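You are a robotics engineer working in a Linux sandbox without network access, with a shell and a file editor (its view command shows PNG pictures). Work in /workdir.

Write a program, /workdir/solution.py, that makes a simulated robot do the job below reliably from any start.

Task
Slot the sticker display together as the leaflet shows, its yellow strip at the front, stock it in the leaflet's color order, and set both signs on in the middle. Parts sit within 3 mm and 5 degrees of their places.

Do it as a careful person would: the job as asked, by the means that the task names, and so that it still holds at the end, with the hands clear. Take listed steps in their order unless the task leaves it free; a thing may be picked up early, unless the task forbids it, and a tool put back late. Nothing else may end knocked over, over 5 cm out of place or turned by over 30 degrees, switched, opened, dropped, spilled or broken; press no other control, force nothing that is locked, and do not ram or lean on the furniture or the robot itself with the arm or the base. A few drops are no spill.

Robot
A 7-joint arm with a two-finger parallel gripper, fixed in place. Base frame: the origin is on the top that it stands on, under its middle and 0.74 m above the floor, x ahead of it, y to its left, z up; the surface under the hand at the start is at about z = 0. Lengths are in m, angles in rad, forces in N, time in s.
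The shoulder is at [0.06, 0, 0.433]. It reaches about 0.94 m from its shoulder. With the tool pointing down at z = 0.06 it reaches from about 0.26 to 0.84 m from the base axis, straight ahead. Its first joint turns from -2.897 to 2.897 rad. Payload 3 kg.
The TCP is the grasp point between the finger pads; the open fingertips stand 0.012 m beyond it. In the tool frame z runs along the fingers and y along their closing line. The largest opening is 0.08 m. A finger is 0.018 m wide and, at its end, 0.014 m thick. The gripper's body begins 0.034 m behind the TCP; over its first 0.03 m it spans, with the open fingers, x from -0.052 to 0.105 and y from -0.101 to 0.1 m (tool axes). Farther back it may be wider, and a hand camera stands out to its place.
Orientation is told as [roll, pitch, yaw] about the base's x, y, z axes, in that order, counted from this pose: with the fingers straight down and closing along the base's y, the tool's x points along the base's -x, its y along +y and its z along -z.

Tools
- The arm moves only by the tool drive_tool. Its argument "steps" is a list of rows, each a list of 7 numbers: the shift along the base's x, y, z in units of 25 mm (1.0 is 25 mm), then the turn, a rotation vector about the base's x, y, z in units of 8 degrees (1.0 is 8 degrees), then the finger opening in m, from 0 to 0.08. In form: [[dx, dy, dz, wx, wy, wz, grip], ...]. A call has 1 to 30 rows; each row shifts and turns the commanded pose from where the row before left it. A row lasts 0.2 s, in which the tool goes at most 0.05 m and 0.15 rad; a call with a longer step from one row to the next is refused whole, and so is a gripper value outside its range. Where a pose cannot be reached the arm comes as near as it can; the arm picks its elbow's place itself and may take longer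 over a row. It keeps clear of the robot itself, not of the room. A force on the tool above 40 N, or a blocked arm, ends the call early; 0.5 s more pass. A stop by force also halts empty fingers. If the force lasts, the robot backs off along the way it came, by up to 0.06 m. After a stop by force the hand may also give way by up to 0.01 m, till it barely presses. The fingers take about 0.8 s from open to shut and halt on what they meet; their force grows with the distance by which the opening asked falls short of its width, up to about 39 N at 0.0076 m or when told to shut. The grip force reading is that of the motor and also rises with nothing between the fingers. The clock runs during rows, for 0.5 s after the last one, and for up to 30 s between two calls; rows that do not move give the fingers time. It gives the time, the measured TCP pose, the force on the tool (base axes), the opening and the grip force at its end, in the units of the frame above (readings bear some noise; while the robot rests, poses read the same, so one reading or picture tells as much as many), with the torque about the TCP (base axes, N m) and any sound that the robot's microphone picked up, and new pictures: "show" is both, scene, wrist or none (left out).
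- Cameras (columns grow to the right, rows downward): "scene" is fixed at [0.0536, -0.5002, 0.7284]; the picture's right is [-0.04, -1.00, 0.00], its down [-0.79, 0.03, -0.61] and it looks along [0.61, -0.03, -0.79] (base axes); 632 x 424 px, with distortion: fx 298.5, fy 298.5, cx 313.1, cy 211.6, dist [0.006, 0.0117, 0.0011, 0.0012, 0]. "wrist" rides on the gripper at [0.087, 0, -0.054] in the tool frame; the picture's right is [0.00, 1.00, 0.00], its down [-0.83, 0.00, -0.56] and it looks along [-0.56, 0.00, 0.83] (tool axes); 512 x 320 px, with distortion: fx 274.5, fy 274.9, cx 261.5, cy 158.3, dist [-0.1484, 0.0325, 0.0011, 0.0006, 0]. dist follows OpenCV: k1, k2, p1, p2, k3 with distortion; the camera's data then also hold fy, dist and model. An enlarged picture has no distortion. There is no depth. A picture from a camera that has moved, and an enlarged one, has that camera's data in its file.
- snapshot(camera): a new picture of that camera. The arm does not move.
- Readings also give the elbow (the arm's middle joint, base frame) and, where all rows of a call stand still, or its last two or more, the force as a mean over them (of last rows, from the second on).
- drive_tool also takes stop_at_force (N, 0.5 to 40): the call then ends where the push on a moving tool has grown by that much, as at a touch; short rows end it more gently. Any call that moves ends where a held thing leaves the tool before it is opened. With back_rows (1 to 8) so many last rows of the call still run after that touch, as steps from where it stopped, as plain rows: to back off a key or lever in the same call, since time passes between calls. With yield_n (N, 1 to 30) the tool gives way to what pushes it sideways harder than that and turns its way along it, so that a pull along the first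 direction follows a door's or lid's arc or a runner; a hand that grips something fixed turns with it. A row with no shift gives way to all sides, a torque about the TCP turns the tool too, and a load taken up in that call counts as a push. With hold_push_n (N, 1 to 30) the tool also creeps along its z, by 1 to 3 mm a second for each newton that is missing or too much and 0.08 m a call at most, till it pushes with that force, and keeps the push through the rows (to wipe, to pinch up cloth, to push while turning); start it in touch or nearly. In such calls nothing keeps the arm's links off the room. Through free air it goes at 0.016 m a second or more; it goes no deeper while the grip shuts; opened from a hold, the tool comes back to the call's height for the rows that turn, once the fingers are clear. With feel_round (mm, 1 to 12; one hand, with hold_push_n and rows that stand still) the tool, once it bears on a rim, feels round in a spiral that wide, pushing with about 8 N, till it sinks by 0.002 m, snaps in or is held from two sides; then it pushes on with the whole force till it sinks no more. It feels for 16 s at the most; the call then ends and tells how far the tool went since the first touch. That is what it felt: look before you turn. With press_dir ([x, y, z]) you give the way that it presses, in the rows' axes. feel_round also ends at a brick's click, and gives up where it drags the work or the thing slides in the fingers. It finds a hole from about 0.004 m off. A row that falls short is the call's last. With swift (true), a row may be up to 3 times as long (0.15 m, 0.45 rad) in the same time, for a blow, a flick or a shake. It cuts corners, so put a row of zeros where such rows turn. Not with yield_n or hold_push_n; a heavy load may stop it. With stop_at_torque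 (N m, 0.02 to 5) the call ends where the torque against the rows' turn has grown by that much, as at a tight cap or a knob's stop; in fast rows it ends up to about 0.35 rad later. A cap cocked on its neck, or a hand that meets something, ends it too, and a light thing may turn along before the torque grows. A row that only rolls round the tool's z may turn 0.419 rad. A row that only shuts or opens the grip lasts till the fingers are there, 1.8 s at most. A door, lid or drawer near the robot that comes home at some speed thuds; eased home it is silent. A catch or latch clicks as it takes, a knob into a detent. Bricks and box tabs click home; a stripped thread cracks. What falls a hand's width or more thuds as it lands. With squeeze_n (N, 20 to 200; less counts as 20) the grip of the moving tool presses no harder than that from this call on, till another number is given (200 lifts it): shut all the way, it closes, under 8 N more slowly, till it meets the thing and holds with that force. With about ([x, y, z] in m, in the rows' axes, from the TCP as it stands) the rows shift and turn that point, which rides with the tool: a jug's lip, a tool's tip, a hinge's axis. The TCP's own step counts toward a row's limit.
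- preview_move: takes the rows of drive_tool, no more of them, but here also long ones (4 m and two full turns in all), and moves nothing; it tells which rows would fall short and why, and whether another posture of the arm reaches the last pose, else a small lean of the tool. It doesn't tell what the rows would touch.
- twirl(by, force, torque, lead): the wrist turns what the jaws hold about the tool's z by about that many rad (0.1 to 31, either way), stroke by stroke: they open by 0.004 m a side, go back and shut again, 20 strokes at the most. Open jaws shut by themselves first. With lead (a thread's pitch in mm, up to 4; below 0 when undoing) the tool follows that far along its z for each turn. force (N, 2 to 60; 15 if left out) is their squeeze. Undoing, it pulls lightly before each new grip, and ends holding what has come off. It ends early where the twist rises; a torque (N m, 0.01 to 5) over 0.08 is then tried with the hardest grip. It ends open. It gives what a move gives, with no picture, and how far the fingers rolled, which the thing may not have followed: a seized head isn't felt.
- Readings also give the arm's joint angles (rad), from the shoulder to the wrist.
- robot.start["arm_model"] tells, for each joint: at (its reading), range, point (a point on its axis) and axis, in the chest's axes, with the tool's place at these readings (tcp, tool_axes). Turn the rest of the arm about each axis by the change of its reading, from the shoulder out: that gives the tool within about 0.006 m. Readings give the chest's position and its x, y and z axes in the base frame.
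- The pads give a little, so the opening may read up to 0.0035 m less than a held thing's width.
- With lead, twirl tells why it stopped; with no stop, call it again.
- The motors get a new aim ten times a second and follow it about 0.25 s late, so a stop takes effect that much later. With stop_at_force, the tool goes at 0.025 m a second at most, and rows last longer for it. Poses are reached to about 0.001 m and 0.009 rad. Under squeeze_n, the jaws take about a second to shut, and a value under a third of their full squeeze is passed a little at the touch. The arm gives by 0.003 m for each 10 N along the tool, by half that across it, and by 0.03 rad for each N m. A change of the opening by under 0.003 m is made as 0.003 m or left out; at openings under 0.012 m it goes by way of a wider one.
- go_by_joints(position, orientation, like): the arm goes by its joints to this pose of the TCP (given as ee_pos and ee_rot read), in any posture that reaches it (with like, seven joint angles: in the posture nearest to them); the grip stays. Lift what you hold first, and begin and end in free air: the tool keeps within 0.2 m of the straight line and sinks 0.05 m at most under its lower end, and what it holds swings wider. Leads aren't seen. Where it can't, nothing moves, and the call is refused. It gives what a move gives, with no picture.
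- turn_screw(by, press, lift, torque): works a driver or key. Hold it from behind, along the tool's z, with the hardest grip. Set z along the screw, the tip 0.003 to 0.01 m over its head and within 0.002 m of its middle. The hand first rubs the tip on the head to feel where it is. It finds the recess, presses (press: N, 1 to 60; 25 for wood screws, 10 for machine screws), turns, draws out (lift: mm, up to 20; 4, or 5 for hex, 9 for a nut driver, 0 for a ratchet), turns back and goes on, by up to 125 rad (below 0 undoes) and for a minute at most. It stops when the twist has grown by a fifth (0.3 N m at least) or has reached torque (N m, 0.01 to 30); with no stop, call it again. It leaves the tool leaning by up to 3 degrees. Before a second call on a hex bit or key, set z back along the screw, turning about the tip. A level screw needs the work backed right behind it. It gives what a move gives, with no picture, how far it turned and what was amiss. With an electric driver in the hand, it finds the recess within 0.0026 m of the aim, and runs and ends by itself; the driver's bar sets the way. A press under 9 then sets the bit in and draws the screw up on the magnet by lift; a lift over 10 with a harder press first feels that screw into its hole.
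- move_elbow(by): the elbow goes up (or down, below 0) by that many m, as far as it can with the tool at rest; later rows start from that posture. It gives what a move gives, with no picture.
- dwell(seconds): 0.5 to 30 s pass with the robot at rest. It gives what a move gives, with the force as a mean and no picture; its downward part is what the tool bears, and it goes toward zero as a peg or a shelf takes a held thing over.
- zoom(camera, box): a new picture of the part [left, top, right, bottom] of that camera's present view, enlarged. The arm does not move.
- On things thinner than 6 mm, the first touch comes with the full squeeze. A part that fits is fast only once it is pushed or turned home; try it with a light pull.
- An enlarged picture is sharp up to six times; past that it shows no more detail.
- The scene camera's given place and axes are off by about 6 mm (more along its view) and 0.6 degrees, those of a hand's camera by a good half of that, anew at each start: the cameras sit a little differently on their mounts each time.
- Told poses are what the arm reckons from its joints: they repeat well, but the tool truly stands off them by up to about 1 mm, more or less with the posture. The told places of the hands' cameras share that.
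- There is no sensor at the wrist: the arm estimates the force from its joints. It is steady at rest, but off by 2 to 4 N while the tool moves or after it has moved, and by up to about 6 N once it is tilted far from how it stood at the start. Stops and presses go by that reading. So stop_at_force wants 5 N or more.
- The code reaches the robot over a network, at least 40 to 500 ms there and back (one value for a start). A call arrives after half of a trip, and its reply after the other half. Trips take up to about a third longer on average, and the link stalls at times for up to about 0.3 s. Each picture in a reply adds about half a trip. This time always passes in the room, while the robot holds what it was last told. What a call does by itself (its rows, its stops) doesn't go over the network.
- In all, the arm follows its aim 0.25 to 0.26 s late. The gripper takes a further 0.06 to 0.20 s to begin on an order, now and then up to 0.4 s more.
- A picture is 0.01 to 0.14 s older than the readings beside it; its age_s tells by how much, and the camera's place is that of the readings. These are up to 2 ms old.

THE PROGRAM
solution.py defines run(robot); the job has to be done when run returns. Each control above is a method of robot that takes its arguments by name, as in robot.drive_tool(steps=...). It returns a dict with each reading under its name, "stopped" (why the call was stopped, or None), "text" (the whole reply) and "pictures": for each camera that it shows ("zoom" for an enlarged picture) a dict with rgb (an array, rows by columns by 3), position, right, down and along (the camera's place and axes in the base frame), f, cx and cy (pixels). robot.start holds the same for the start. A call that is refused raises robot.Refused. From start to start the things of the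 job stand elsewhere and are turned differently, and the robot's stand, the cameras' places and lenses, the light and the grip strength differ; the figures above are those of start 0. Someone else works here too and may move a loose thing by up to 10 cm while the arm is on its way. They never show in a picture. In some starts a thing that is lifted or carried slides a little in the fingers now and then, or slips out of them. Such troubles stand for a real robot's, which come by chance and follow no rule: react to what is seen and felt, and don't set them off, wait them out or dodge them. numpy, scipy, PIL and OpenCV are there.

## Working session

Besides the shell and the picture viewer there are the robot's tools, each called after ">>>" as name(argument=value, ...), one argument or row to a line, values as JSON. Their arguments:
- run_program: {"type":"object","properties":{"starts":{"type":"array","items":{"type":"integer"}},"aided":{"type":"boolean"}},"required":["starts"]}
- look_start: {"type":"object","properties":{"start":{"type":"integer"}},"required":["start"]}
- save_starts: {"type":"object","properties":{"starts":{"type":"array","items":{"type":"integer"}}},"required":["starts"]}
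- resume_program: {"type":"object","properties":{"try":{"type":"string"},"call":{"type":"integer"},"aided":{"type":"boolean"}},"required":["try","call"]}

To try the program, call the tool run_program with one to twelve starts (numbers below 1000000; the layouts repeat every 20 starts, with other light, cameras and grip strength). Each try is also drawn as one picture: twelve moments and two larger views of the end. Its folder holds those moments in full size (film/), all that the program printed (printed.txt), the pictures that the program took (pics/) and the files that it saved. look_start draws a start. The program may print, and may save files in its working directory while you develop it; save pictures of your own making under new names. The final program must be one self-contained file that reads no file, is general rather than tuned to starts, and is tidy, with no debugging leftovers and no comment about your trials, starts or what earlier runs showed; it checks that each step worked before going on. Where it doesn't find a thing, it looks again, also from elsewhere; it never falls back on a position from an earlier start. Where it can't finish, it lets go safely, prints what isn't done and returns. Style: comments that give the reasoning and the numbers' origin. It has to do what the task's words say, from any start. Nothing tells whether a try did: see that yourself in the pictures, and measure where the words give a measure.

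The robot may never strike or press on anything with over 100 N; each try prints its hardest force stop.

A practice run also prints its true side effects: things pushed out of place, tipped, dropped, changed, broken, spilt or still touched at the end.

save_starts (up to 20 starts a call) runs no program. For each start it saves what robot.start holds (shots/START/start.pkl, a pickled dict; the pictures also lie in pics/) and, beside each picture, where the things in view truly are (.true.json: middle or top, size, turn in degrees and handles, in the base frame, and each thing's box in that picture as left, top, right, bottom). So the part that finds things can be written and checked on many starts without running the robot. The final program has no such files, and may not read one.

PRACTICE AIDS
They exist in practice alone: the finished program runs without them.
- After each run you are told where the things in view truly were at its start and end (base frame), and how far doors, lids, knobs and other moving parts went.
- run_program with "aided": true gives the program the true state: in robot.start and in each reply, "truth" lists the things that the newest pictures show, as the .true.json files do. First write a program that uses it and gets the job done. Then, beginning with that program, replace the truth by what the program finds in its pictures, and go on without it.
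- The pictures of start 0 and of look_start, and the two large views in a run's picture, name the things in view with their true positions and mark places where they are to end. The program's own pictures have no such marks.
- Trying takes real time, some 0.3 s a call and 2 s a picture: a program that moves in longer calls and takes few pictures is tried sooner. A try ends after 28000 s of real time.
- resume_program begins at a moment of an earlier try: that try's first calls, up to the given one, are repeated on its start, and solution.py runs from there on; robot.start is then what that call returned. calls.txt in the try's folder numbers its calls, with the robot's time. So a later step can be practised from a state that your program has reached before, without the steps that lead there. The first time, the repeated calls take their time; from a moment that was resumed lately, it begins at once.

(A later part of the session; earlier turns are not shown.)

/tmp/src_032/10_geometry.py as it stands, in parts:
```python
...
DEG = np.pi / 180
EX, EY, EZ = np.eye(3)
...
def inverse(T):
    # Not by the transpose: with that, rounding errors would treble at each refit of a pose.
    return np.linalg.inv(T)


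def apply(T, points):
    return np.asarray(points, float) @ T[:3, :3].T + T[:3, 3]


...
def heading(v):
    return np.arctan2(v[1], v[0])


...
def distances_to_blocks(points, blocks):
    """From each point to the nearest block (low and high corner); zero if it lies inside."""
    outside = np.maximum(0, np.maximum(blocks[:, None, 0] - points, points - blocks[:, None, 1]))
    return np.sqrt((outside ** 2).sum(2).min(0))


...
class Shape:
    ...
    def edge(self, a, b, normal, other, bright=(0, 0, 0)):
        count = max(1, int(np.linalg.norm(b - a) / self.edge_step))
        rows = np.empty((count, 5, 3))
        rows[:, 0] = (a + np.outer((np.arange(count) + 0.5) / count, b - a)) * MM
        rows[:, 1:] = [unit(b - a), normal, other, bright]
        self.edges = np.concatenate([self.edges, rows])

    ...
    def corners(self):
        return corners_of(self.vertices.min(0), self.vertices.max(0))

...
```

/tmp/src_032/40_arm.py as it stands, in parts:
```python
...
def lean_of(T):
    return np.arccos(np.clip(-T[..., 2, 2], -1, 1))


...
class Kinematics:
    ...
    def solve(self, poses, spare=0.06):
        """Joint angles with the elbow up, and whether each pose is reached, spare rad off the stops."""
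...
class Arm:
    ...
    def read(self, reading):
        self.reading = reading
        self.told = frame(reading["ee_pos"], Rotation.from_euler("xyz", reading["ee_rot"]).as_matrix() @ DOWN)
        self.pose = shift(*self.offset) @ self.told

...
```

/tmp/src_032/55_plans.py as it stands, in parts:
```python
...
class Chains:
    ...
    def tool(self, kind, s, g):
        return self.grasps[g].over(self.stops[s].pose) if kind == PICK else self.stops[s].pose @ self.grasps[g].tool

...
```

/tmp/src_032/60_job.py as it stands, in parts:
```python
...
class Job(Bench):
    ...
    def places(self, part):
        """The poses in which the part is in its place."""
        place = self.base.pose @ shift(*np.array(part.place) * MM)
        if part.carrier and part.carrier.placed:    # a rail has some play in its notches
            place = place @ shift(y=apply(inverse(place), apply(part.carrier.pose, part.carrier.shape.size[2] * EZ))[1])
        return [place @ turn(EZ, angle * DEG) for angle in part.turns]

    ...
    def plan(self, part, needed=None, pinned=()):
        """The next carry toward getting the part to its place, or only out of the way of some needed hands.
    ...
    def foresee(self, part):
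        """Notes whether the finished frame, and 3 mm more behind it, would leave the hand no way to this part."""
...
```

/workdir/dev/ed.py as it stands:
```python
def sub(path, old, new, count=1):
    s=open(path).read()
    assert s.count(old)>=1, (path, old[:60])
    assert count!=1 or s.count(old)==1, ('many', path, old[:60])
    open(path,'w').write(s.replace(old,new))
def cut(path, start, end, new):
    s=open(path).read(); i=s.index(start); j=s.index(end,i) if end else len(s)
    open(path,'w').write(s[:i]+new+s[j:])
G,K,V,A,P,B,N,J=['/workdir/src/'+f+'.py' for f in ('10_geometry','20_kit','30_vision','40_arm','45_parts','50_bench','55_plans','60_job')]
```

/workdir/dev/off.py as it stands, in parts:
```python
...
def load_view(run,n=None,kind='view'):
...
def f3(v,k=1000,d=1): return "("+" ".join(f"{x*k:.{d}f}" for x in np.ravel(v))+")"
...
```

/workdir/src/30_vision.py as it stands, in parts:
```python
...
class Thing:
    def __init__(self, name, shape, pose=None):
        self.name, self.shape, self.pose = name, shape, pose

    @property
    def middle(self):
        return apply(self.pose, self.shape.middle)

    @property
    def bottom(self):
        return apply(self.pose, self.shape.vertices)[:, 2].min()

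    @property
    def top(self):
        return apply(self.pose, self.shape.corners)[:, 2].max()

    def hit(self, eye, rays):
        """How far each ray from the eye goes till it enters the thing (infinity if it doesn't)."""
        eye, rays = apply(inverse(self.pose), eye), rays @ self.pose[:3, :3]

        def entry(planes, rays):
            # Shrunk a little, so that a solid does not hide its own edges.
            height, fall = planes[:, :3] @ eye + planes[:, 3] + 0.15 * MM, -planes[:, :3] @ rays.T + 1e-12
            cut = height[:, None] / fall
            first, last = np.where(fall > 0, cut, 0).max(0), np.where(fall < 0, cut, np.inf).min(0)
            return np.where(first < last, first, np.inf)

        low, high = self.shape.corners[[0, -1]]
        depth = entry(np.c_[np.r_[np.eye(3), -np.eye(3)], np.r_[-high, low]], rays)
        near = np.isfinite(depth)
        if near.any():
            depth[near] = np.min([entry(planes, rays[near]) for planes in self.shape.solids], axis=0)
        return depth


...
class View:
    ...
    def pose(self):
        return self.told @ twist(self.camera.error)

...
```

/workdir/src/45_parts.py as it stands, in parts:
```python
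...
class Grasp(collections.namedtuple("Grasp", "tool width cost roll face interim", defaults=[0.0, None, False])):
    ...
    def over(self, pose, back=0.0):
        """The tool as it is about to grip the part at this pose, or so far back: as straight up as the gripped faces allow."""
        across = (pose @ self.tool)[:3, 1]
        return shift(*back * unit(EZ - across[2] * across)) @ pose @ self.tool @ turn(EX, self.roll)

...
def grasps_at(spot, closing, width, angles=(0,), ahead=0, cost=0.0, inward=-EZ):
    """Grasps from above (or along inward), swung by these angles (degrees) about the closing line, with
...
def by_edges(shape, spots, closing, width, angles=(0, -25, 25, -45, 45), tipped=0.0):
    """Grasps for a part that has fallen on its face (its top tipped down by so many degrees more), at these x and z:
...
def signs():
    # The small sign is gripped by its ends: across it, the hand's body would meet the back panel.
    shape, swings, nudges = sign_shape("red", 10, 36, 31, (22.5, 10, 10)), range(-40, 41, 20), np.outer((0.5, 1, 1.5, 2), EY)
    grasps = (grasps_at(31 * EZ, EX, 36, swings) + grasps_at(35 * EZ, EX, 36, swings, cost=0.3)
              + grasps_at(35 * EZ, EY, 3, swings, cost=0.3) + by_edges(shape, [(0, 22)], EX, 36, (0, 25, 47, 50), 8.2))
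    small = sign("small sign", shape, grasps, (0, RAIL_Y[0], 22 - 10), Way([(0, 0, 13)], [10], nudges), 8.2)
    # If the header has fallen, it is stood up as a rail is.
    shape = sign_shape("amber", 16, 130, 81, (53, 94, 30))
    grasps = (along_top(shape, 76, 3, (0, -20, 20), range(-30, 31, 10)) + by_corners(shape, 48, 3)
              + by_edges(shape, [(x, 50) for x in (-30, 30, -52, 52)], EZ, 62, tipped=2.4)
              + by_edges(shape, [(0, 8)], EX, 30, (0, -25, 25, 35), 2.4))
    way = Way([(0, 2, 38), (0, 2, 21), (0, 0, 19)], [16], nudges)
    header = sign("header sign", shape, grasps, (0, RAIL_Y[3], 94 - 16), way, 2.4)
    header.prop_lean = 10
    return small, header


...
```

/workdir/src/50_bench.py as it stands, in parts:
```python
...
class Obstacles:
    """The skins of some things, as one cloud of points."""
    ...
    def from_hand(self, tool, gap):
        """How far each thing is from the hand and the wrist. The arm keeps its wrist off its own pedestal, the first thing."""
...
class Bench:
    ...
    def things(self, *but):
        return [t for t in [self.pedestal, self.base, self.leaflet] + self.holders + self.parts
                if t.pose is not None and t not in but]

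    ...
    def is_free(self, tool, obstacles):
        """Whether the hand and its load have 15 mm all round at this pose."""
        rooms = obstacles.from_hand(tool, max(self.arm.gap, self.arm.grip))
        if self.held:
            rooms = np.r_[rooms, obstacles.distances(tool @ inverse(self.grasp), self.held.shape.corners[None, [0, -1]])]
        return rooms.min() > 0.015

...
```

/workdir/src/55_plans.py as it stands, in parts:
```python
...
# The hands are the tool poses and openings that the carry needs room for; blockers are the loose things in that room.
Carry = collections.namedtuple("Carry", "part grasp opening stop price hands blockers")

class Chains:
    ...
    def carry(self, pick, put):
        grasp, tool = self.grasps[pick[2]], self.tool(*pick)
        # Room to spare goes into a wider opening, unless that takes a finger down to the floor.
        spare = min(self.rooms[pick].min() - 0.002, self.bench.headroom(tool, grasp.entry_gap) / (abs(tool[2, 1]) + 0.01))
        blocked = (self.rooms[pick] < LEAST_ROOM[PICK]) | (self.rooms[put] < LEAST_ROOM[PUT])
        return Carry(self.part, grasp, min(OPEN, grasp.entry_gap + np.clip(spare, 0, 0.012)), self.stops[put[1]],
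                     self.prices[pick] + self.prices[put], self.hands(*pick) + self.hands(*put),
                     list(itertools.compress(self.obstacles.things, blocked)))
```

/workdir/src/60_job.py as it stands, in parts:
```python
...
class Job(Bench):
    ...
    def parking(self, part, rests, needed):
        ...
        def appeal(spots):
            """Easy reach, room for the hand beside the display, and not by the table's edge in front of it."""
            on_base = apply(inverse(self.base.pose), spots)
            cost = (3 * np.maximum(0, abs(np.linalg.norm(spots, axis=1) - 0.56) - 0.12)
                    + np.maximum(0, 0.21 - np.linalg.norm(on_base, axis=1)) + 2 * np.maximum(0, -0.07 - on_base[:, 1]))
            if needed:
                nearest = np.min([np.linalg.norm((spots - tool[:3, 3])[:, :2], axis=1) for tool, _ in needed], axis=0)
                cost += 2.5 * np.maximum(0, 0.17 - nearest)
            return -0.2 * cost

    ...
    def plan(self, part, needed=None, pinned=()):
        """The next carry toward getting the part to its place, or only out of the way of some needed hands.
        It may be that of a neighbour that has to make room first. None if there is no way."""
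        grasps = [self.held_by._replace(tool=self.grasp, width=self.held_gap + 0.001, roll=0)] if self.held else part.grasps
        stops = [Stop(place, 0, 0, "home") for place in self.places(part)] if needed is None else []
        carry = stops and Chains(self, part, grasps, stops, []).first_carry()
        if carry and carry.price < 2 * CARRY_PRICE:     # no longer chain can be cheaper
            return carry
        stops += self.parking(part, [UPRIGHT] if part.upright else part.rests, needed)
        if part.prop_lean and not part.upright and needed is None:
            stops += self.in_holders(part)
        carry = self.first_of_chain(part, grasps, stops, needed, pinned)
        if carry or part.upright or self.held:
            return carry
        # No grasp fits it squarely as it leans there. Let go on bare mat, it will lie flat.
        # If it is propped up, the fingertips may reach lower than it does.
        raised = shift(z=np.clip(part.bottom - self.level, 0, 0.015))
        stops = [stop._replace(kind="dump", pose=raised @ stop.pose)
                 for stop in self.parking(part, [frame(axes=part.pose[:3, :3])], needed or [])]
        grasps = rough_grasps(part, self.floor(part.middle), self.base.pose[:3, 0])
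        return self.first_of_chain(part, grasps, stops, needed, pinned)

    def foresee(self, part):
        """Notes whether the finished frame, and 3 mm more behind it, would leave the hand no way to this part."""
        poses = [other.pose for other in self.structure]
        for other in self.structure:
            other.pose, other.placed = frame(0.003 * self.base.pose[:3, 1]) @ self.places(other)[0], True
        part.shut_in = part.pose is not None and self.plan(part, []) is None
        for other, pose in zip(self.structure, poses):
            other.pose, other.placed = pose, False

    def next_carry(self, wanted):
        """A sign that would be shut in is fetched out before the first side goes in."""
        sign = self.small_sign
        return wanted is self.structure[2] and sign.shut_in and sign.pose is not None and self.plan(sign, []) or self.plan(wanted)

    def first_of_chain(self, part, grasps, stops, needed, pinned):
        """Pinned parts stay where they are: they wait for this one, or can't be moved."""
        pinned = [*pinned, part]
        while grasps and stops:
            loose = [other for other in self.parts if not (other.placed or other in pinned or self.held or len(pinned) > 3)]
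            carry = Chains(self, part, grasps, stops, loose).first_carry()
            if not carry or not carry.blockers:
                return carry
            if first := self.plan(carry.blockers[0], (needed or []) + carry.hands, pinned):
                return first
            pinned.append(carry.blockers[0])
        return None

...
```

```bash
cd /workdir; cat > /tmp/t9.py <<'EOF'
exec(open('/workdir/dev/off.py').read().split("if __name__")[0])
def show(job,p):
    print(f3(p.middle,d=0), 'leaflet',f3(apply(inverse(job.leaflet.pose),p.middle),d=0), 'base',f3(apply(inverse(job.base.pose),p.middle),d=0), 'yaw/base %.0f'%((heading(p.pose[:3,0])-heading(job.base.pose[:3,0]))/DEG), 'leaflet yaw %.0f'%((heading(job.leaflet.pose[:3,0])-heading(job.base.pose[:3,0]))/DEG))
    ob=Obstacles(job.things(p))
    for g in p.grasps[:30]:
        T=g.over(p.pose)
        d=ob.from_hand(T,g.entry_gap)
        J,ok=job.arm.chain.solve([T])
        print(f3(g.tool[:3,3],d=0),'w %.0f'%(g.width*1000),f3(job.base.pose[:3,:3].T@T[:3,2],1,2),f3(job.base.pose[:3,:3].T@T[:3,0],1,1),ok[0],[(ob.things[i].name,round(d[i]*1000)) for i in np.argsort(d)[:3] if d[i]<0.01])
job,_=load_view('032_start107',159,'state'); show(job,job.by['small sign'])
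EOF
python3 /tmp/t9.py; ls runs/032_start107/view15*; python3 dev/off.py 032_start107 1 2 153 155
```

```text
(463 139 25) leaflet (26 -48 -7) base (25 155 -3) yaw/base 43 leaflet yaw 0
(0 0 31) w 36 (0.44 -0.47 -0.77) (-0.5 0.6 -0.6) False [('leaflet', -55), ('blue box', 0)]
(0 0 31) w 36 (0.44 -0.47 -0.77) (0.5 -0.6 0.6) False [('leaflet', -55), ('blue box', 0)]
(0 0 31) w 36 (0.23 -0.25 -0.94) (-0.6 0.7 -0.3) False [('leaflet', -55), ('blue box', 0)]
(0 0 31) w 36 (0.23 -0.25 -0.94) (0.6 -0.7 0.3) False [('leaflet', -55), ('blue box', 0)]
(0 0 31) w 36 (-0.00 0.00 -1.00) (-0.7 0.7 0.0) True [('leaflet', -1), ('blue box', 0)]
(0 0 31) w 36 (-0.00 0.00 -1.00) (0.7 -0.7 -0.0) True [('leaflet', -1), ('blue box', 0)]
(0 0 31) w 36 (-0.24 0.25 -0.94) (-0.6 0.7 0.3) True [('blue box', 0), ('back panel', 0), ('leaflet', 9)]
(0 0 31) w 36 (-0.24 0.25 -0.94) (0.6 -0.7 -0.3) True [('blue box', 0), ('back panel', 0), ('leaflet', 9)]
(0 0 31) w 36 (-0.44 0.47 -0.76) (-0.5 0.6 0.6) True [('right side', 0), ('high step', 0), ('blue box', 0)]
(0 0 31) w 36 (-0.44 0.47 -0.76) (0.5 -0.6 -0.6) True [('base', 0), ('high step', 0), ('right side', 0)]
(0 0 35) w 36 (0.44 -0.47 -0.77) (-0.5 0.6 -0.6) False [('leaflet', -55), ('blue box', 0)]
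(0 0 35) w 36 (0.44 -0.47 -0.77) (0.5 -0.6 0.6) False [('leaflet', -55), ('blue box', 0)]
(0 0 35) w 36 (0.23 -0.25 -0.94) (-0.6 0.7 -0.3) True [('leaflet', -55), ('blue box', 0)]
(0 0 35) w 36 (0.23 -0.25 -0.94) (0.6 -0.7 0.3) True [('leaflet', -55), ('blue box', 0)]
(0 0 35) w 36 (-0.00 0.00 -1.00) (-0.7 0.7 0.0) True [('blue box', 0), ('leaflet', 1)]
(0 0 35) w 36 (-0.00 0.00 -1.00) (0.7 -0.7 -0.0) True [('blue box', 0), ('leaflet', 1)]
(0 0 35) w 36 (-0.24 0.25 -0.94) (-0.6 0.7 0.3) True [('blue box', 0), ('back panel', 0)]
(0 0 35) w 36 (-0.24 0.25 -0.94) (0.6 -0.7 -0.3) True [('blue box', 0), ('back panel', 0)]
(0 0 35) w 36 (-0.44 0.47 -0.76) (-0.5 0.6 0.6) True [('right side', 0), ('back panel', 0), ('blue box', 0)]
(0 0 35) w 36 (-0.44 0.47 -0.76) (0.5 -0.6 -0.6) True [('base', 0), ('right side', 0), ('blue box', 0)]
(0 0 35) w 3 (0.47 0.44 -0.77) (-0.6 -0.5 -0.6) True [('back panel', -13), ('left side', -11), ('rear rail', -5)]
(0 0 35) w 3 (0.47 0.44 -0.77) (0.6 0.5 0.6) True [('back panel', -13), ('left side', -11), ('rear rail', -5)]
(0 0 35) w 3 (0.25 0.23 -0.94) (-0.7 -0.6 -0.3) True [('back panel', 0), ('right side', 4), ('leaflet', 9)]
(0 0 35) w 3 (0.25 0.23 -0.94) (0.7 0.6 0.3) True [('back panel', 0), ('right side', 4), ('leaflet', 9)]
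(0 0 35) w 3 (-0.00 0.00 -1.00) (-0.7 -0.7 0.0) True [('leaflet', 0), ('blue box', 5), ('right side', 6)]
(0 0 35) w 3 (-0.00 0.00 -1.00) (0.7 0.7 -0.0) True [('leaflet', 0), ('blue box', 5), ('right side', 6)]
(0 0 35) w 3 (-0.25 -0.23 -0.94) (-0.7 -0.6 0.3) True [('leaflet', -54), ('blue box', 0)]
(0 0 35) w 3 (-0.25 -0.23 -0.94) (0.7 0.6 -0.3) True [('leaflet', -54), ('blue box', 0)]
(0 0 35) w 3 (-0.47 -0.44 -0.77) (-0.6 -0.5 0.6) True [('leaflet', -54), ('blue box', 0)]
(0 0 35) w 3 (-0.47 -0.44 -0.77) (0.6 0.5 -0.6) True [('leaflet', -54), ('blue box', 0)]
runs/032_start107/view150.pkl
runs/032_start107/view152.pkl
runs/032_start107/view155.pkl
runs/032_start107/view157.pklTraceback (most recent call last):
  File "/workdir/dev/off.py", line 48, in <module>
    job,view=load_view(run,int(n)); ims.append(draw(view,job.things(),scale) if scale>1 else np.ascontiguousarray(view.rgb.astype(np.uint8)[::-1,::-1]))
             ~~~~~~~~~^^^^^^^^^^^^
  File "/workdir/dev/off.py", line 12, in load_view
    d=pickle.load(open(f,'rb'))
                  ~~~~^^^^^^^^
FileNotFoundError: [Errno 2] No such file or directory: '/workdir/runs/032_start107/view153.pkl'
```

```bash
cd /workdir; cat > /tmp/e3.py <<'EOF'
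exec(open('/workdir/dev/ed.py').read())
sub(P,'''    grasps = (grasps_at(31 * EZ, EX, 36, swings) + grasps_at(35 * EZ, EX, 36, swings, cost=0.3)
              + grasps_at(35 * EZ, EY, 3, swings, cost=0.3) + by_edges(shape, [(0, 22)], EX, 36, (0, 25, 47, 50), 8.2))
''','''    grasps = [grasp for height, closing, width, cost in ((31, EX, 36, 0), (35, EX, 36, 0.4), (30, EY, 3, 0.3), (35, EY, 3, 0.9))
              for grasp in grasps_at(height * EZ, closing, width, swings, cost=cost)]
    grasps += by_edges(shape, [(0, 22)], EX, 36, (0, 25, 47, 50), 8.2)
''')
sub(J,'''        if carry or part.upright or self.held:
            return carry
''','''        if carry or self.held or part.upright and (needed is not None or not part.may_lie):
            return carry
''')
cut(J,'    def foresee','    def next_carry','''    def foresee(self, part):
        """Notes whether the finished frame would leave the hand a free way to this part, with 5 mm to spare."""
        poses = [other.pose for other in self.structure]
        for other in self.structure:
            other.pose, other.placed = self.places(other)[0], True
        carry = part.pose is not None and self.plan(part, [])
        part.shut_in = not (carry and carry.part is part and carry.room > 0.005)
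        for other, pose in zip(self.structure, poses):
            other.pose, other.placed = pose, False

''')
sub(N,'''"part grasp opening stop price hands blockers")''','''"part grasp opening room stop price hands blockers")''')
sub(N,'''        spare = min(self.rooms[pick].min() - 0.002, self.bench.headroom''','''        room = self.rooms[pick].min()
        spare = min(room - 0.002, self.bench.headroom''')
sub(N,'''np.clip(spare, 0, 0.012)), self.stops[put[1]],''','''np.clip(spare, 0, 0.012)), room, self.stops[put[1]],''')
EOF
python3 /tmp/e3.py; cat > /tmp/t10.py <<'EOF'
exec(open('/workdir/dev/off.py').read().split("if __name__")[0])
for run in open('/tmp/R20').read().split()+['032_start107']:
    st=sorted(glob.glob(f'/workdir/runs/{run}/state*.pkl'))
    job,_=load_view(run,int(st[0][-7:-4]),'state'); p=job.by['small sign']
    job.foresee(p); out=[]
    for n,ws in ((2,job.sequence[:2]),(8,job.sequence[2:8])):
        for w in ws: w.pose=job.places(w)[0]; w.placed=True
        c=job.plan(p,[]) if n==2 else job.plan(p)
        out.append(c and '%s %s w%.0f z%.0f lean %.0f room %.0f'%(c.part.name,c.stop.kind,c.grasp.width*1000,c.grasp.tool[2,3]*1000,lean_of(c.grasp.over(c.part.pose))/DEG,c.room*1000))
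    print(run[-3:],p.shut_in,f3(apply(inverse(job.base.pose),p.middle)[:2],d=0),*out,sep=' | ',flush=True)
EOF
time python3 /tmp/t10.py; grep -n "SMALL SIGN" runs/032_start103/log.txt | cut -c1-60
```

```text
100 | False | (123 124) | small sign mat w36 z35 lean 0 room 6 | small sign home w36 z35 lean 0 room 6
t81 | False | (27 139) | small sign mat w36 z31 lean 0 room 3 | small sign mat w3 z30 lean 0 room 12
t82 | True | (144 125) | small sign mat w3 z35 lean 0 room 6 | small sign mat w3 z30 lean 0 room 4
t83 | True | (24 148) | small sign mat w3 z30 lean 20 room 10 | small sign mat w3 z30 lean 0 room 4
t84 | True | (131 138) | teal box mat w46 z60 lean 0 room 20 | header sign mat w3 z76 lean 0 room 20
t85 | True | (121 134) | small sign mat w3 z30 lean 0 room 6 | small sign home w36 z35 lean 0 room 5
t86 | True | (104 133) | yellow box mat w46 z60 lean 15 room 14 | header sign mat w3 z76 lean 0 room 12
t87 | True | (25 154) | blue box mat w46 z60 lean 0 room 2 | small sign mat w3 z35 lean 0 room 2
t88 | True | (33 148) | left side mat w6 z76 lean 0 room 8 | small sign mat w3 z35 lean 0 room 2
t89 | True | (44 123) | small sign mat w36 z35 lean 0 room 3 | None
t90 | True | (80 141) | green box mat w46 z60 lean 30 room 7 | header sign mat w3 z76 lean 0 room 20
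t91 | True | (80 141) | small sign mat w3 z35 lean 0 room 2 | header sign mat w3 z76 lean 0 room 15
t92 | True | (144 160) | header sign mat w3 z76 lean 0 room 20 | header sign mat w3 z76 lean 0 room 20
t93 | False | (101 123) | small sign mat w36 z35 lean 0 room 5 | small sign home w36 z35 lean 0 room 5
t94 | False | (28 157) | small sign mat w36 z31 lean 20 room 10 | small sign home w36 z31 lean 20 room 7
t95 | False | (28 127) | small sign mat w36 z31 lean 0 room 3 | small sign home w36 z31 lean 0 room 12
t96 | True | (131 139) | green box mat w46 z60 lean 0 room 16 | green box mat w46 z60 lean 0 room 6
t97 | True | (39 151) | small sign mat w3 z30 lean 20 room 16 | small sign mat w3 z35 lean 0 room 3
t98 | False | (117 138) | small sign mat w36 z31 lean 0 room 6 | small sign mat w3 z35 lean 0 room 11
t99 | False | (77 124) | small sign mat w3 z30 lean 0 room 15 | small sign mat w3 z30 lean 0 room 8
107 | True | (25 155) | blue box mat w46 z60 lean 0 room 10 | small sign mat w3 z35 lean 0 room 2
66:[169  378s] SMALL SIGN real 567 cpu 47 j3 -0.4
74:[190  427s] SMALL SIGN real 613 cpu 52 j3 2.2
81:[203  459s] SMALL SIGN real 637 cpu 54 j3 -0.6
87:[216  503s] SMALL SIGN real 669 cpu 56 j3 -0.7
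93:[229  547s] SMALL SIGN real 701 cpu 59 j3 -0.8
99:[242  591s] SMALL SIGN real 734 cpu 61 j3 -0.7
213:[451 1031s] SMALL SIGN real 1210 cpu 104 j3 -0.2
219:[462 1066s] SMALL SIGN real 1235 cpu 107 j3 -0.7
225:[475 1110s] SMALL SIGN real 1267 cpu 109 j3 -0.7
231:[488 1154s] SMALL SIGN real 1298 cpu 112 j3 -0.7
237:[501 1199s] SMALL SIGN real 1328 cpu 115 j3 -0.8
243:[514 1243s] SMALL SIGN real 1356 cpu 118 j3 -0.7
real	1m20.483s
user	1m20.248s
sys	0m0.396s
```

```bash
cd /workdir; cat > /tmp/e4.py <<'EOF'
exec(open('/workdir/dev/ed.py').read())
cut(J,'    def foresee','    def first_of_chain','''    def foresee(self, part):
        """Notes whether the finished frame would leave the hand less than 5 mm to spare at this part."""
        poses = {other: other.pose for other in self.parts if other is not part}
        for other in poses:
            other.pose = self.places(other)[0] if other in self.structure else None
        carry = part.pose is not None and self.plan(part, [], pinned=self.structure)
        part.shut_in = not (carry and carry.room > 0.005)
        for other, pose in poses.items():
            other.pose = pose

    def next_carry(self, wanted):
        """A sign that would be shut in is fetched out after the steps, as soon as no part of the frame is in the way."""
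        sign = self.small_sign
        early = sign.shut_in and sign.pose is not None and wanted in self.structure[2:] and self.plan(sign, [])
        return early if early and early.part not in self.structure else self.plan(wanted)

''')
EOF
python3 /tmp/e4.py; cat > /tmp/t10.py <<'EOF'
exec(open('/workdir/dev/off.py').read().split("if __name__")[0])
for run in (open('/tmp/R20').read().split()+['032_start107'])[int(sys.argv[1])::2]:
    st=sorted(glob.glob(f'/workdir/runs/{run}/state*.pkl'))
    job,_=load_view(run,int(st[0][-7:-4]),'state'); p=job.by['small sign']
    job.foresee(p); out=[]; flag=p.shut_in
    for w in job.sequence[:2]: w.pose=job.places(w)[0]; w.placed=True
    for w in job.sequence[2:9]:
        for k in range(6):
            if w.placed: break
            if w is not p and not p.shut_in: w.pose=job.places(w)[0]; w.placed=True; break
            c=job.next_carry(w)
            if not c: out.append('FAIL'); break
            if c.part is not w or w is p: out.append('%s:%s %s w%.0f z%.0f l%.0f r%.0f'%(w.name[:4],c.part.name[:5],c.stop.kind,c.grasp.width*1000,c.grasp.tool[2,3]*1000,lean_of(c.grasp.over(c.part.pose))/DEG,c.room*1000))
            c.part.pose=c.stop.pose; c.part.placed=c.stop.kind=='home'; c.part.shut_in=False
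    print(run[-3:],flag,*out,sep=' | ',flush=True)
EOF
python3 /tmp/t10.py 0 > /tmp/o0 & python3 /tmp/t10.py 1 > /tmp/o1; wait; sort /tmp/o0 /tmp/o1; cat > /tmp/t11.py <<'EOF'
exec(open('/workdir/dev/off.py').read().split("if __name__")[0])
job,_=load_view('032_start103',203,'state'); p=job.by['small sign']; print(p.may_lie,f3(apply(inverse(job.base.pose),p.middle)),(heading(p.pose[:3,0])-heading(job.base.pose[:3,0]))/DEG)
c=job.plan(p); print(c and (c.part.name,c.stop.kind,c.grasp.width,f3(c.grasp.tool[:3,3]),c.room))
EOF
python3 /tmp/t11.py
```

```text
100 | False | smal:small home w36 z35 l0 r6
107 | True | left:blue  mat w46 z60 l0 r10 | left:small mat w36 z31 l20 r9 | smal:small home w36 z35 l0 r5
t81 | False | smal:small mat w3 z30 l0 r12 | smal:small home w36 z31 l0 r9
t82 | False | smal:small mat w3 z30 l0 r4 | smal:small home w36 z31 l0 r20
t83 | True | left:small mat w3 z30 l20 r10 | smal:heade mat w3 z76 l0 r20 | smal:small mat w3 z30 l0 r20 | smal:small home w36 z31 l0 r20
t84 | False | smal:heade mat w3 z76 l0 r20 | smal:small home w36 z35 l20 r3
t85 | False | smal:small home w36 z35 l0 r5
t86 | False | smal:heade mat w3 z76 l0 r12 | smal:small home w36 z35 l0 r5
t87 | True | left:blue  mat w46 z60 l0 r2 | left:small mat w36 z31 l20 r10 | smal:small home w36 z35 l0 r5
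t88 | True | righ:small mat w3 z35 l0 r5 | smal:small mat w3 z35 l0 r4 | smal:small home w36 z31 l0 r16
t89 | True | left:small mat w36 z35 l0 r3 | smal:small home w36 z31 l0 r18
t90 | True | left:green mat w46 z60 l30 r7 | left:small mat w3 z35 l0 r2 | smal:small mat w3 z35 l0 r6 | smal:small home w36 z31 l0 r15
t91 | True | left:small mat w3 z35 l0 r2 | smal:small mat w3 z35 l0 r3 | smal:small home w36 z31 l0 r20
t92 | False | smal:heade mat w3 z76 l0 r20 | smal:small mat w3 z30 l20 r10 | smal:small home w36 z31 l0 r11
t93 | False | smal:small home w36 z35 l0 r5
t94 | False | smal:small home w36 z31 l20 r7
t95 | False | smal:small home w36 z31 l0 r12
t96 | False | smal:green mat w46 z60 l0 r6 | smal:small mat w3 z30 l20 r5 | smal:small home w36 z31 l0 r10
t97 | True | left:small mat w3 z30 l20 r16 | smal:small mat w3 z30 l0 r3 | smal:small home w36 z31 l0 r20
t98 | False | smal:small mat w3 z35 l0 r11 | smal:small home w36 z31 l0 r17
t99 | False | smal:small mat w3 z30 l0 r8 | smal:small home w36 z31 l0 r19
True (75.0 100.5 -2.0) 127.67784790929593
('header sign', 'mat', 0.003, '(0.0 0.0 76.0)', np.float64(0.02))
```

```bash
cd /workdir; cat > /tmp/e5.py <<'EOF'
exec(open('/workdir/dev/ed.py').read())
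sub(J,'''            """Easy reach, room for the hand beside the display, and not by the table's edge in front of it."""
            on_base = apply(inverse(self.base.pose), spots)
            cost = (3 * np.maximum(0, abs(np.linalg.norm(spots, axis=1) - 0.56) - 0.12)
                    + np.maximum(0, 0.21 - np.linalg.norm(on_base, axis=1)) + 2 * np.maximum(0, -0.07 - on_base[:, 1]))
''','''            """Easy reach, room for the hand beside the display and the leaflet, and not by the table's front edge."""
            on_base = apply(inverse(self.base.pose), spots)
            to_leaflet = distances_to_blocks(apply(inverse(self.leaflet.pose), spots), self.leaflet.shape.bounds)
            cost = (3 * np.maximum(0, abs(np.linalg.norm(spots, axis=1) - 0.56) - 0.12)
                    + np.maximum(0, 0.21 - np.linalg.norm(on_base, axis=1)) + 2 * np.maximum(0, 0.11 - to_leaflet)
                    + 2 * np.maximum(0, -0.07 - on_base[:, 1]))
''')
sub(G,'''    @property
    def size(self):''','''    @property
    def bounds(self):
        """The one block that holds it."""
        return self.corners[None, [0, -1]]

    @property
    def size(self):''')
for f in (B,N):
    s=open(f).read(); open(f,'w').write(s.replace('.shape.corners[None, [0, -1]]','.shape.bounds'))
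sub(V,'low, high = self.shape.corners[[0, -1]]','low, high = self.shape.bounds[0]')
EOF
python3 /tmp/e5.py; python3 /tmp/t10.py 0 > /tmp/o0 & python3 /tmp/t10.py 1 > /tmp/o1; wait; sort /tmp/o0 /tmp/o1
```

```text
100 | False | smal:small home w36 z35 l0 r6
107 | True | left:blue  mat w46 z60 l0 r10 | left:small mat w36 z31 l20 r9 | smal:small home w36 z35 l0 r7
t81 | False | smal:small mat w3 z30 l0 r12 | smal:small home w36 z31 l0 r17
t82 | False | smal:small mat w3 z30 l0 r4 | smal:small home w36 z31 l0 r20
t83 | True | left:small mat w3 z30 l20 r10 | smal:heade mat w3 z76 l0 r20 | smal:small mat w3 z30 l0 r20 | smal:small home w36 z31 l0 r20
t84 | False | smal:heade mat w3 z76 l0 r20 | smal:small home w36 z35 l20 r3
t85 | False | smal:small home w36 z35 l0 r5
t86 | False | smal:heade mat w3 z76 l0 r12 | smal:small home w36 z35 l0 r5
t87 | True | left:blue  mat w46 z60 l0 r2 | left:small mat w36 z31 l20 r10 | smal:small home w36 z35 l0 r5
t88 | True | righ:small mat w3 z35 l0 r5 | smal:small mat w3 z35 l0 r4 | smal:small home w36 z31 l0 r16
t89 | True | left:small mat w36 z35 l0 r3 | smal:small home w36 z31 l0 r18
t90 | True | left:green mat w46 z60 l30 r7 | left:small mat w3 z35 l0 r2 | smal:small mat w3 z35 l0 r6 | smal:small home w36 z31 l0 r15
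t91 | True | left:small mat w3 z35 l0 r2 | smal:small home w36 z31 l0 r6
t92 | False | smal:heade mat w3 z76 l0 r20 | smal:small mat w3 z30 l20 r10 | smal:small home w36 z31 l0 r11
t93 | False | smal:small home w36 z35 l0 r5
t94 | False | smal:small home w36 z31 l20 r7
t95 | False | smal:small home w36 z31 l0 r12
t96 | False | smal:green mat w46 z60 l0 r6 | smal:small mat w3 z30 l20 r5 | smal:small home w36 z31 l0 r20
t97 | True | left:small mat w3 z30 l20 r16 | smal:small home w36 z31 l0 r10
t98 | False | smal:small mat w3 z30 l0 r7 | smal:small home w36 z31 l0 r20
t99 | False | smal:small mat w3 z30 l0 r8 | smal:small home w36 z31 l0 r19
```

```bash
cd /workdir; cp -r src /tmp/src_033a; awk 'length>120 {print FILENAME":"FNR": "$0}' src/*.py | sed 's#src/##'; python -m pyflakes --version; python -m pycodestyle --version; python -m black --version
```

```text
30_vision.py:306:     """A pose's merit in close views, each of which may shift it by the millimetre that the arm errs from posture to posture."""
30_vision.py:396:                 seen, rests = (sums[:, 1] / sums[:, 2]).sum() > 0.4, abs(trial.bottom - floor(trial.middle)) < 2.3 * slack
40_arm.py:141:             wrist = T[:3, 3] - self.wrist_back * axes[:, 2] - self.wrist_aside * unit(out - (out @ axes[:, 2]) * axes[:, 2])
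40_arm.py:184:         rows = [[*(B[:3, 3] - A[:3, 3]) / ROW_SHIFT, *Rotation.from_matrix(B[:3, :3] @ A[:3, :3].T).as_rotvec() / ROW_TURN,
45_parts.py:18:         """The tool as it is about to grip the part at this pose, or so far back: as straight up as the gripped faces allow."""
45_parts.py:24:         """On a plate's edges every millimetre of the pads counts, so the fingertips feel for the floor, from this far up."""
45_parts.py:45:         """The ends of the rows, from 2 mm over the last touch. The arm stops 0.25 s late and gives by 1 mm for 2.6 N, so near
45_parts.py:102:     """Grasps at 45 degrees on a plate's top corners. They serve both when it is upright and when it stands on an end."""
45_parts.py:110:     end. Swung by 45 degrees one way as it picks and the other way as it puts, the hand turns the part by a right angle."""
45_parts.py:117:             spot, unit(closing - (closing @ up) * up), width, [angle * np.cross(closing, face).sum()], cost=cost, inward=-up)]
45_parts.py:134:             spot = station * along + (sides @ closing).mean() * closing + (max(tips, floor / MM + 0.8) + dip(angle)) * EZ
45_parts.py:137:             grasps += [grasp._replace(tool=inverse(part.pose) @ grasp.tool, face=part.pose[2, :3] if tips < floor / MM else None)
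45_parts.py:138:                        for grasp in grasps_at(spot, closing, np.ptp(sides @ closing), [angle], cost=cost) if grasp.gap < OPEN]
45_parts.py:260:     shape, swings, nudges = sign_shape("red", 10, 36, 31, (22.5, 10, 10)), range(-40, 41, 20), np.outer((0.5, 1, 1.5, 2), EY)
45_parts.py:261:     grasps = [grasp for height, closing, width, cost in ((31, EX, 36, 0), (35, EX, 36, 0.4), (30, EY, 3, 0.3), (35, EY, 3, 0.9))
45_parts.py:290:     box.place = ((column - 1) * BOX_PITCH + (0.2, 0.8, 0.4)[column], (RAIL_Y[row] + RAIL_Y[row + 1]) / 2 + 0.6 * (1 - row), row * RISE)
50_bench.py:84:         """How far each thing is from the hand and the wrist. The arm keeps its wrist off its own pedestal, the first thing."""
50_bench.py:159:         """Poses on the way straight up from this one. Any lean sets in so slowly that the ends of a load stay off the floor."""
50_bench.py:196:                     rise, fall = (self.column(end, (top - end)[2, 3]) for end, top in ((arm.pose, way[0]), (goal, way[-1])))
50_bench.py:279:                 merit, pose = search(self.base, [view], [], [stance(self.base.shape, np.eye(4))], lambda points: np.where(
50_bench.py:298:         system = np.r_[np.c_[np.concatenate(tools[:, :3, :3]), np.tile(np.eye(3), (len(tools), 1))], 0.3 * np.eye(6)[3:]]
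50_bench.py:299:         mount, self.arm.offset = np.linalg.lstsq(system, np.r_[(eyes - tools)[:, :3, 3].ravel(), 0, 0, 0], None)[0].reshape(2, 3)
50_bench.py:306:         share, _ = fit([self.base], views, self.things(self.base), self.base.pose, spread, (14, 9, 5, 3, 2, 2), loose, True)
50_bench.py:329:                                          within(self.base.middle, 0.6, lambda points: self.level - slack / 2), slack, lean)
50_bench.py:341:         self.mat.pose = self.table.pose = frame([*self.mat.pose[:2, 3], self.level]) @ turn(EZ, heading(self.mat.pose[:3, 0]))
50_bench.py:346:         cells = np.array([[PLAN_MIDDLE + PLAN_SCALE * np.array([(column - 1) * BOX_PITCH + dx, 0, (row - 1) * 24.5 + dz])
50_bench.py:347:                            for dx in (-12, -4, 4, 12) for dz in (-2, 2)] for row in range(3) for column in range(3)]) * MM
50_bench.py:351:             view = self.look_at(apply(self.leaflet.pose, PLAN_MIDDLE * MM), azimuth + swerve, elevation, 0.33, (160, 60, 352, 180))
50_bench.py:382:             rims = [np.concatenate([edge_offsets(view, Thing("holes", part.holes, pose), others, 3)[2] for view in views])
50_bench.py:413:             part.in_doubt = not (self.tell_from_twin(part, views) and part.upright and merit > SURE and part.shape.size[0] > 0.04)
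50_bench.py:445:             finds.append(rated(search(part, views, others, part.stances, lambda points: floor(points) + 0.03, 0.035, tumbled=True)[1]))
50_bench.py:455:         """Sure finds come first, and the larger of two look-alikes before the smaller, lest one take the other's place."""
55_plans.py:25:         self.tolls = np.array([CARRY_PRICE * thing.bother if thing in loose else np.inf for thing in self.obstacles.things])
55_plans.py:29:         self.prices[PUT] += stop_prices[:, None] + 3 * CARRY_PRICE * np.outer(kinds == "home", [g.interim for g in grasps])
55_plans.py:35:         """Leaning costs, and so do a wrist near its stop, a long turn of it, and the likes of what went wrong before."""
60_job.py:58:         """Whether these views show the part for sure, or else a close look at the two largest patches of its colour does."""
60_job.py:100:             merit, pose = search(self.base, [view] if view else [], self.backdrop(*group), [stance(self.base.shape, np.eye(4))],
60_job.py:184:                 for pose, merit in self.bare.free_poses(part.shape, stance(part.shape, resting), self.things(part), appeal)]
60_job.py:196:         grasps = [self.held_by._replace(tool=self.grasp, width=self.held_gap + 0.001, roll=0)] if self.held else part.grasps
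60_job.py:226:         """A sign that would be shut in is fetched out after the steps, as soon as no part of the frame is in the way."""
60_job.py:235:             loose = [other for other in self.parts if not (other.placed or other in pinned or self.held or len(pinned) > 3)]
60_job.py:363:         """Brings the held part home, with a new look before each round of tries. Returns whether it went straight in."""
60_job.py:469:         self.sequence[9:-1] = [assign(self.stock[order[row, column]], row, column) for row in range(3) for column in (2, 1, 0)]
python3.13: No module named pyflakes
python3.13: No module named pycodestyle
python3.13: No module named black
```

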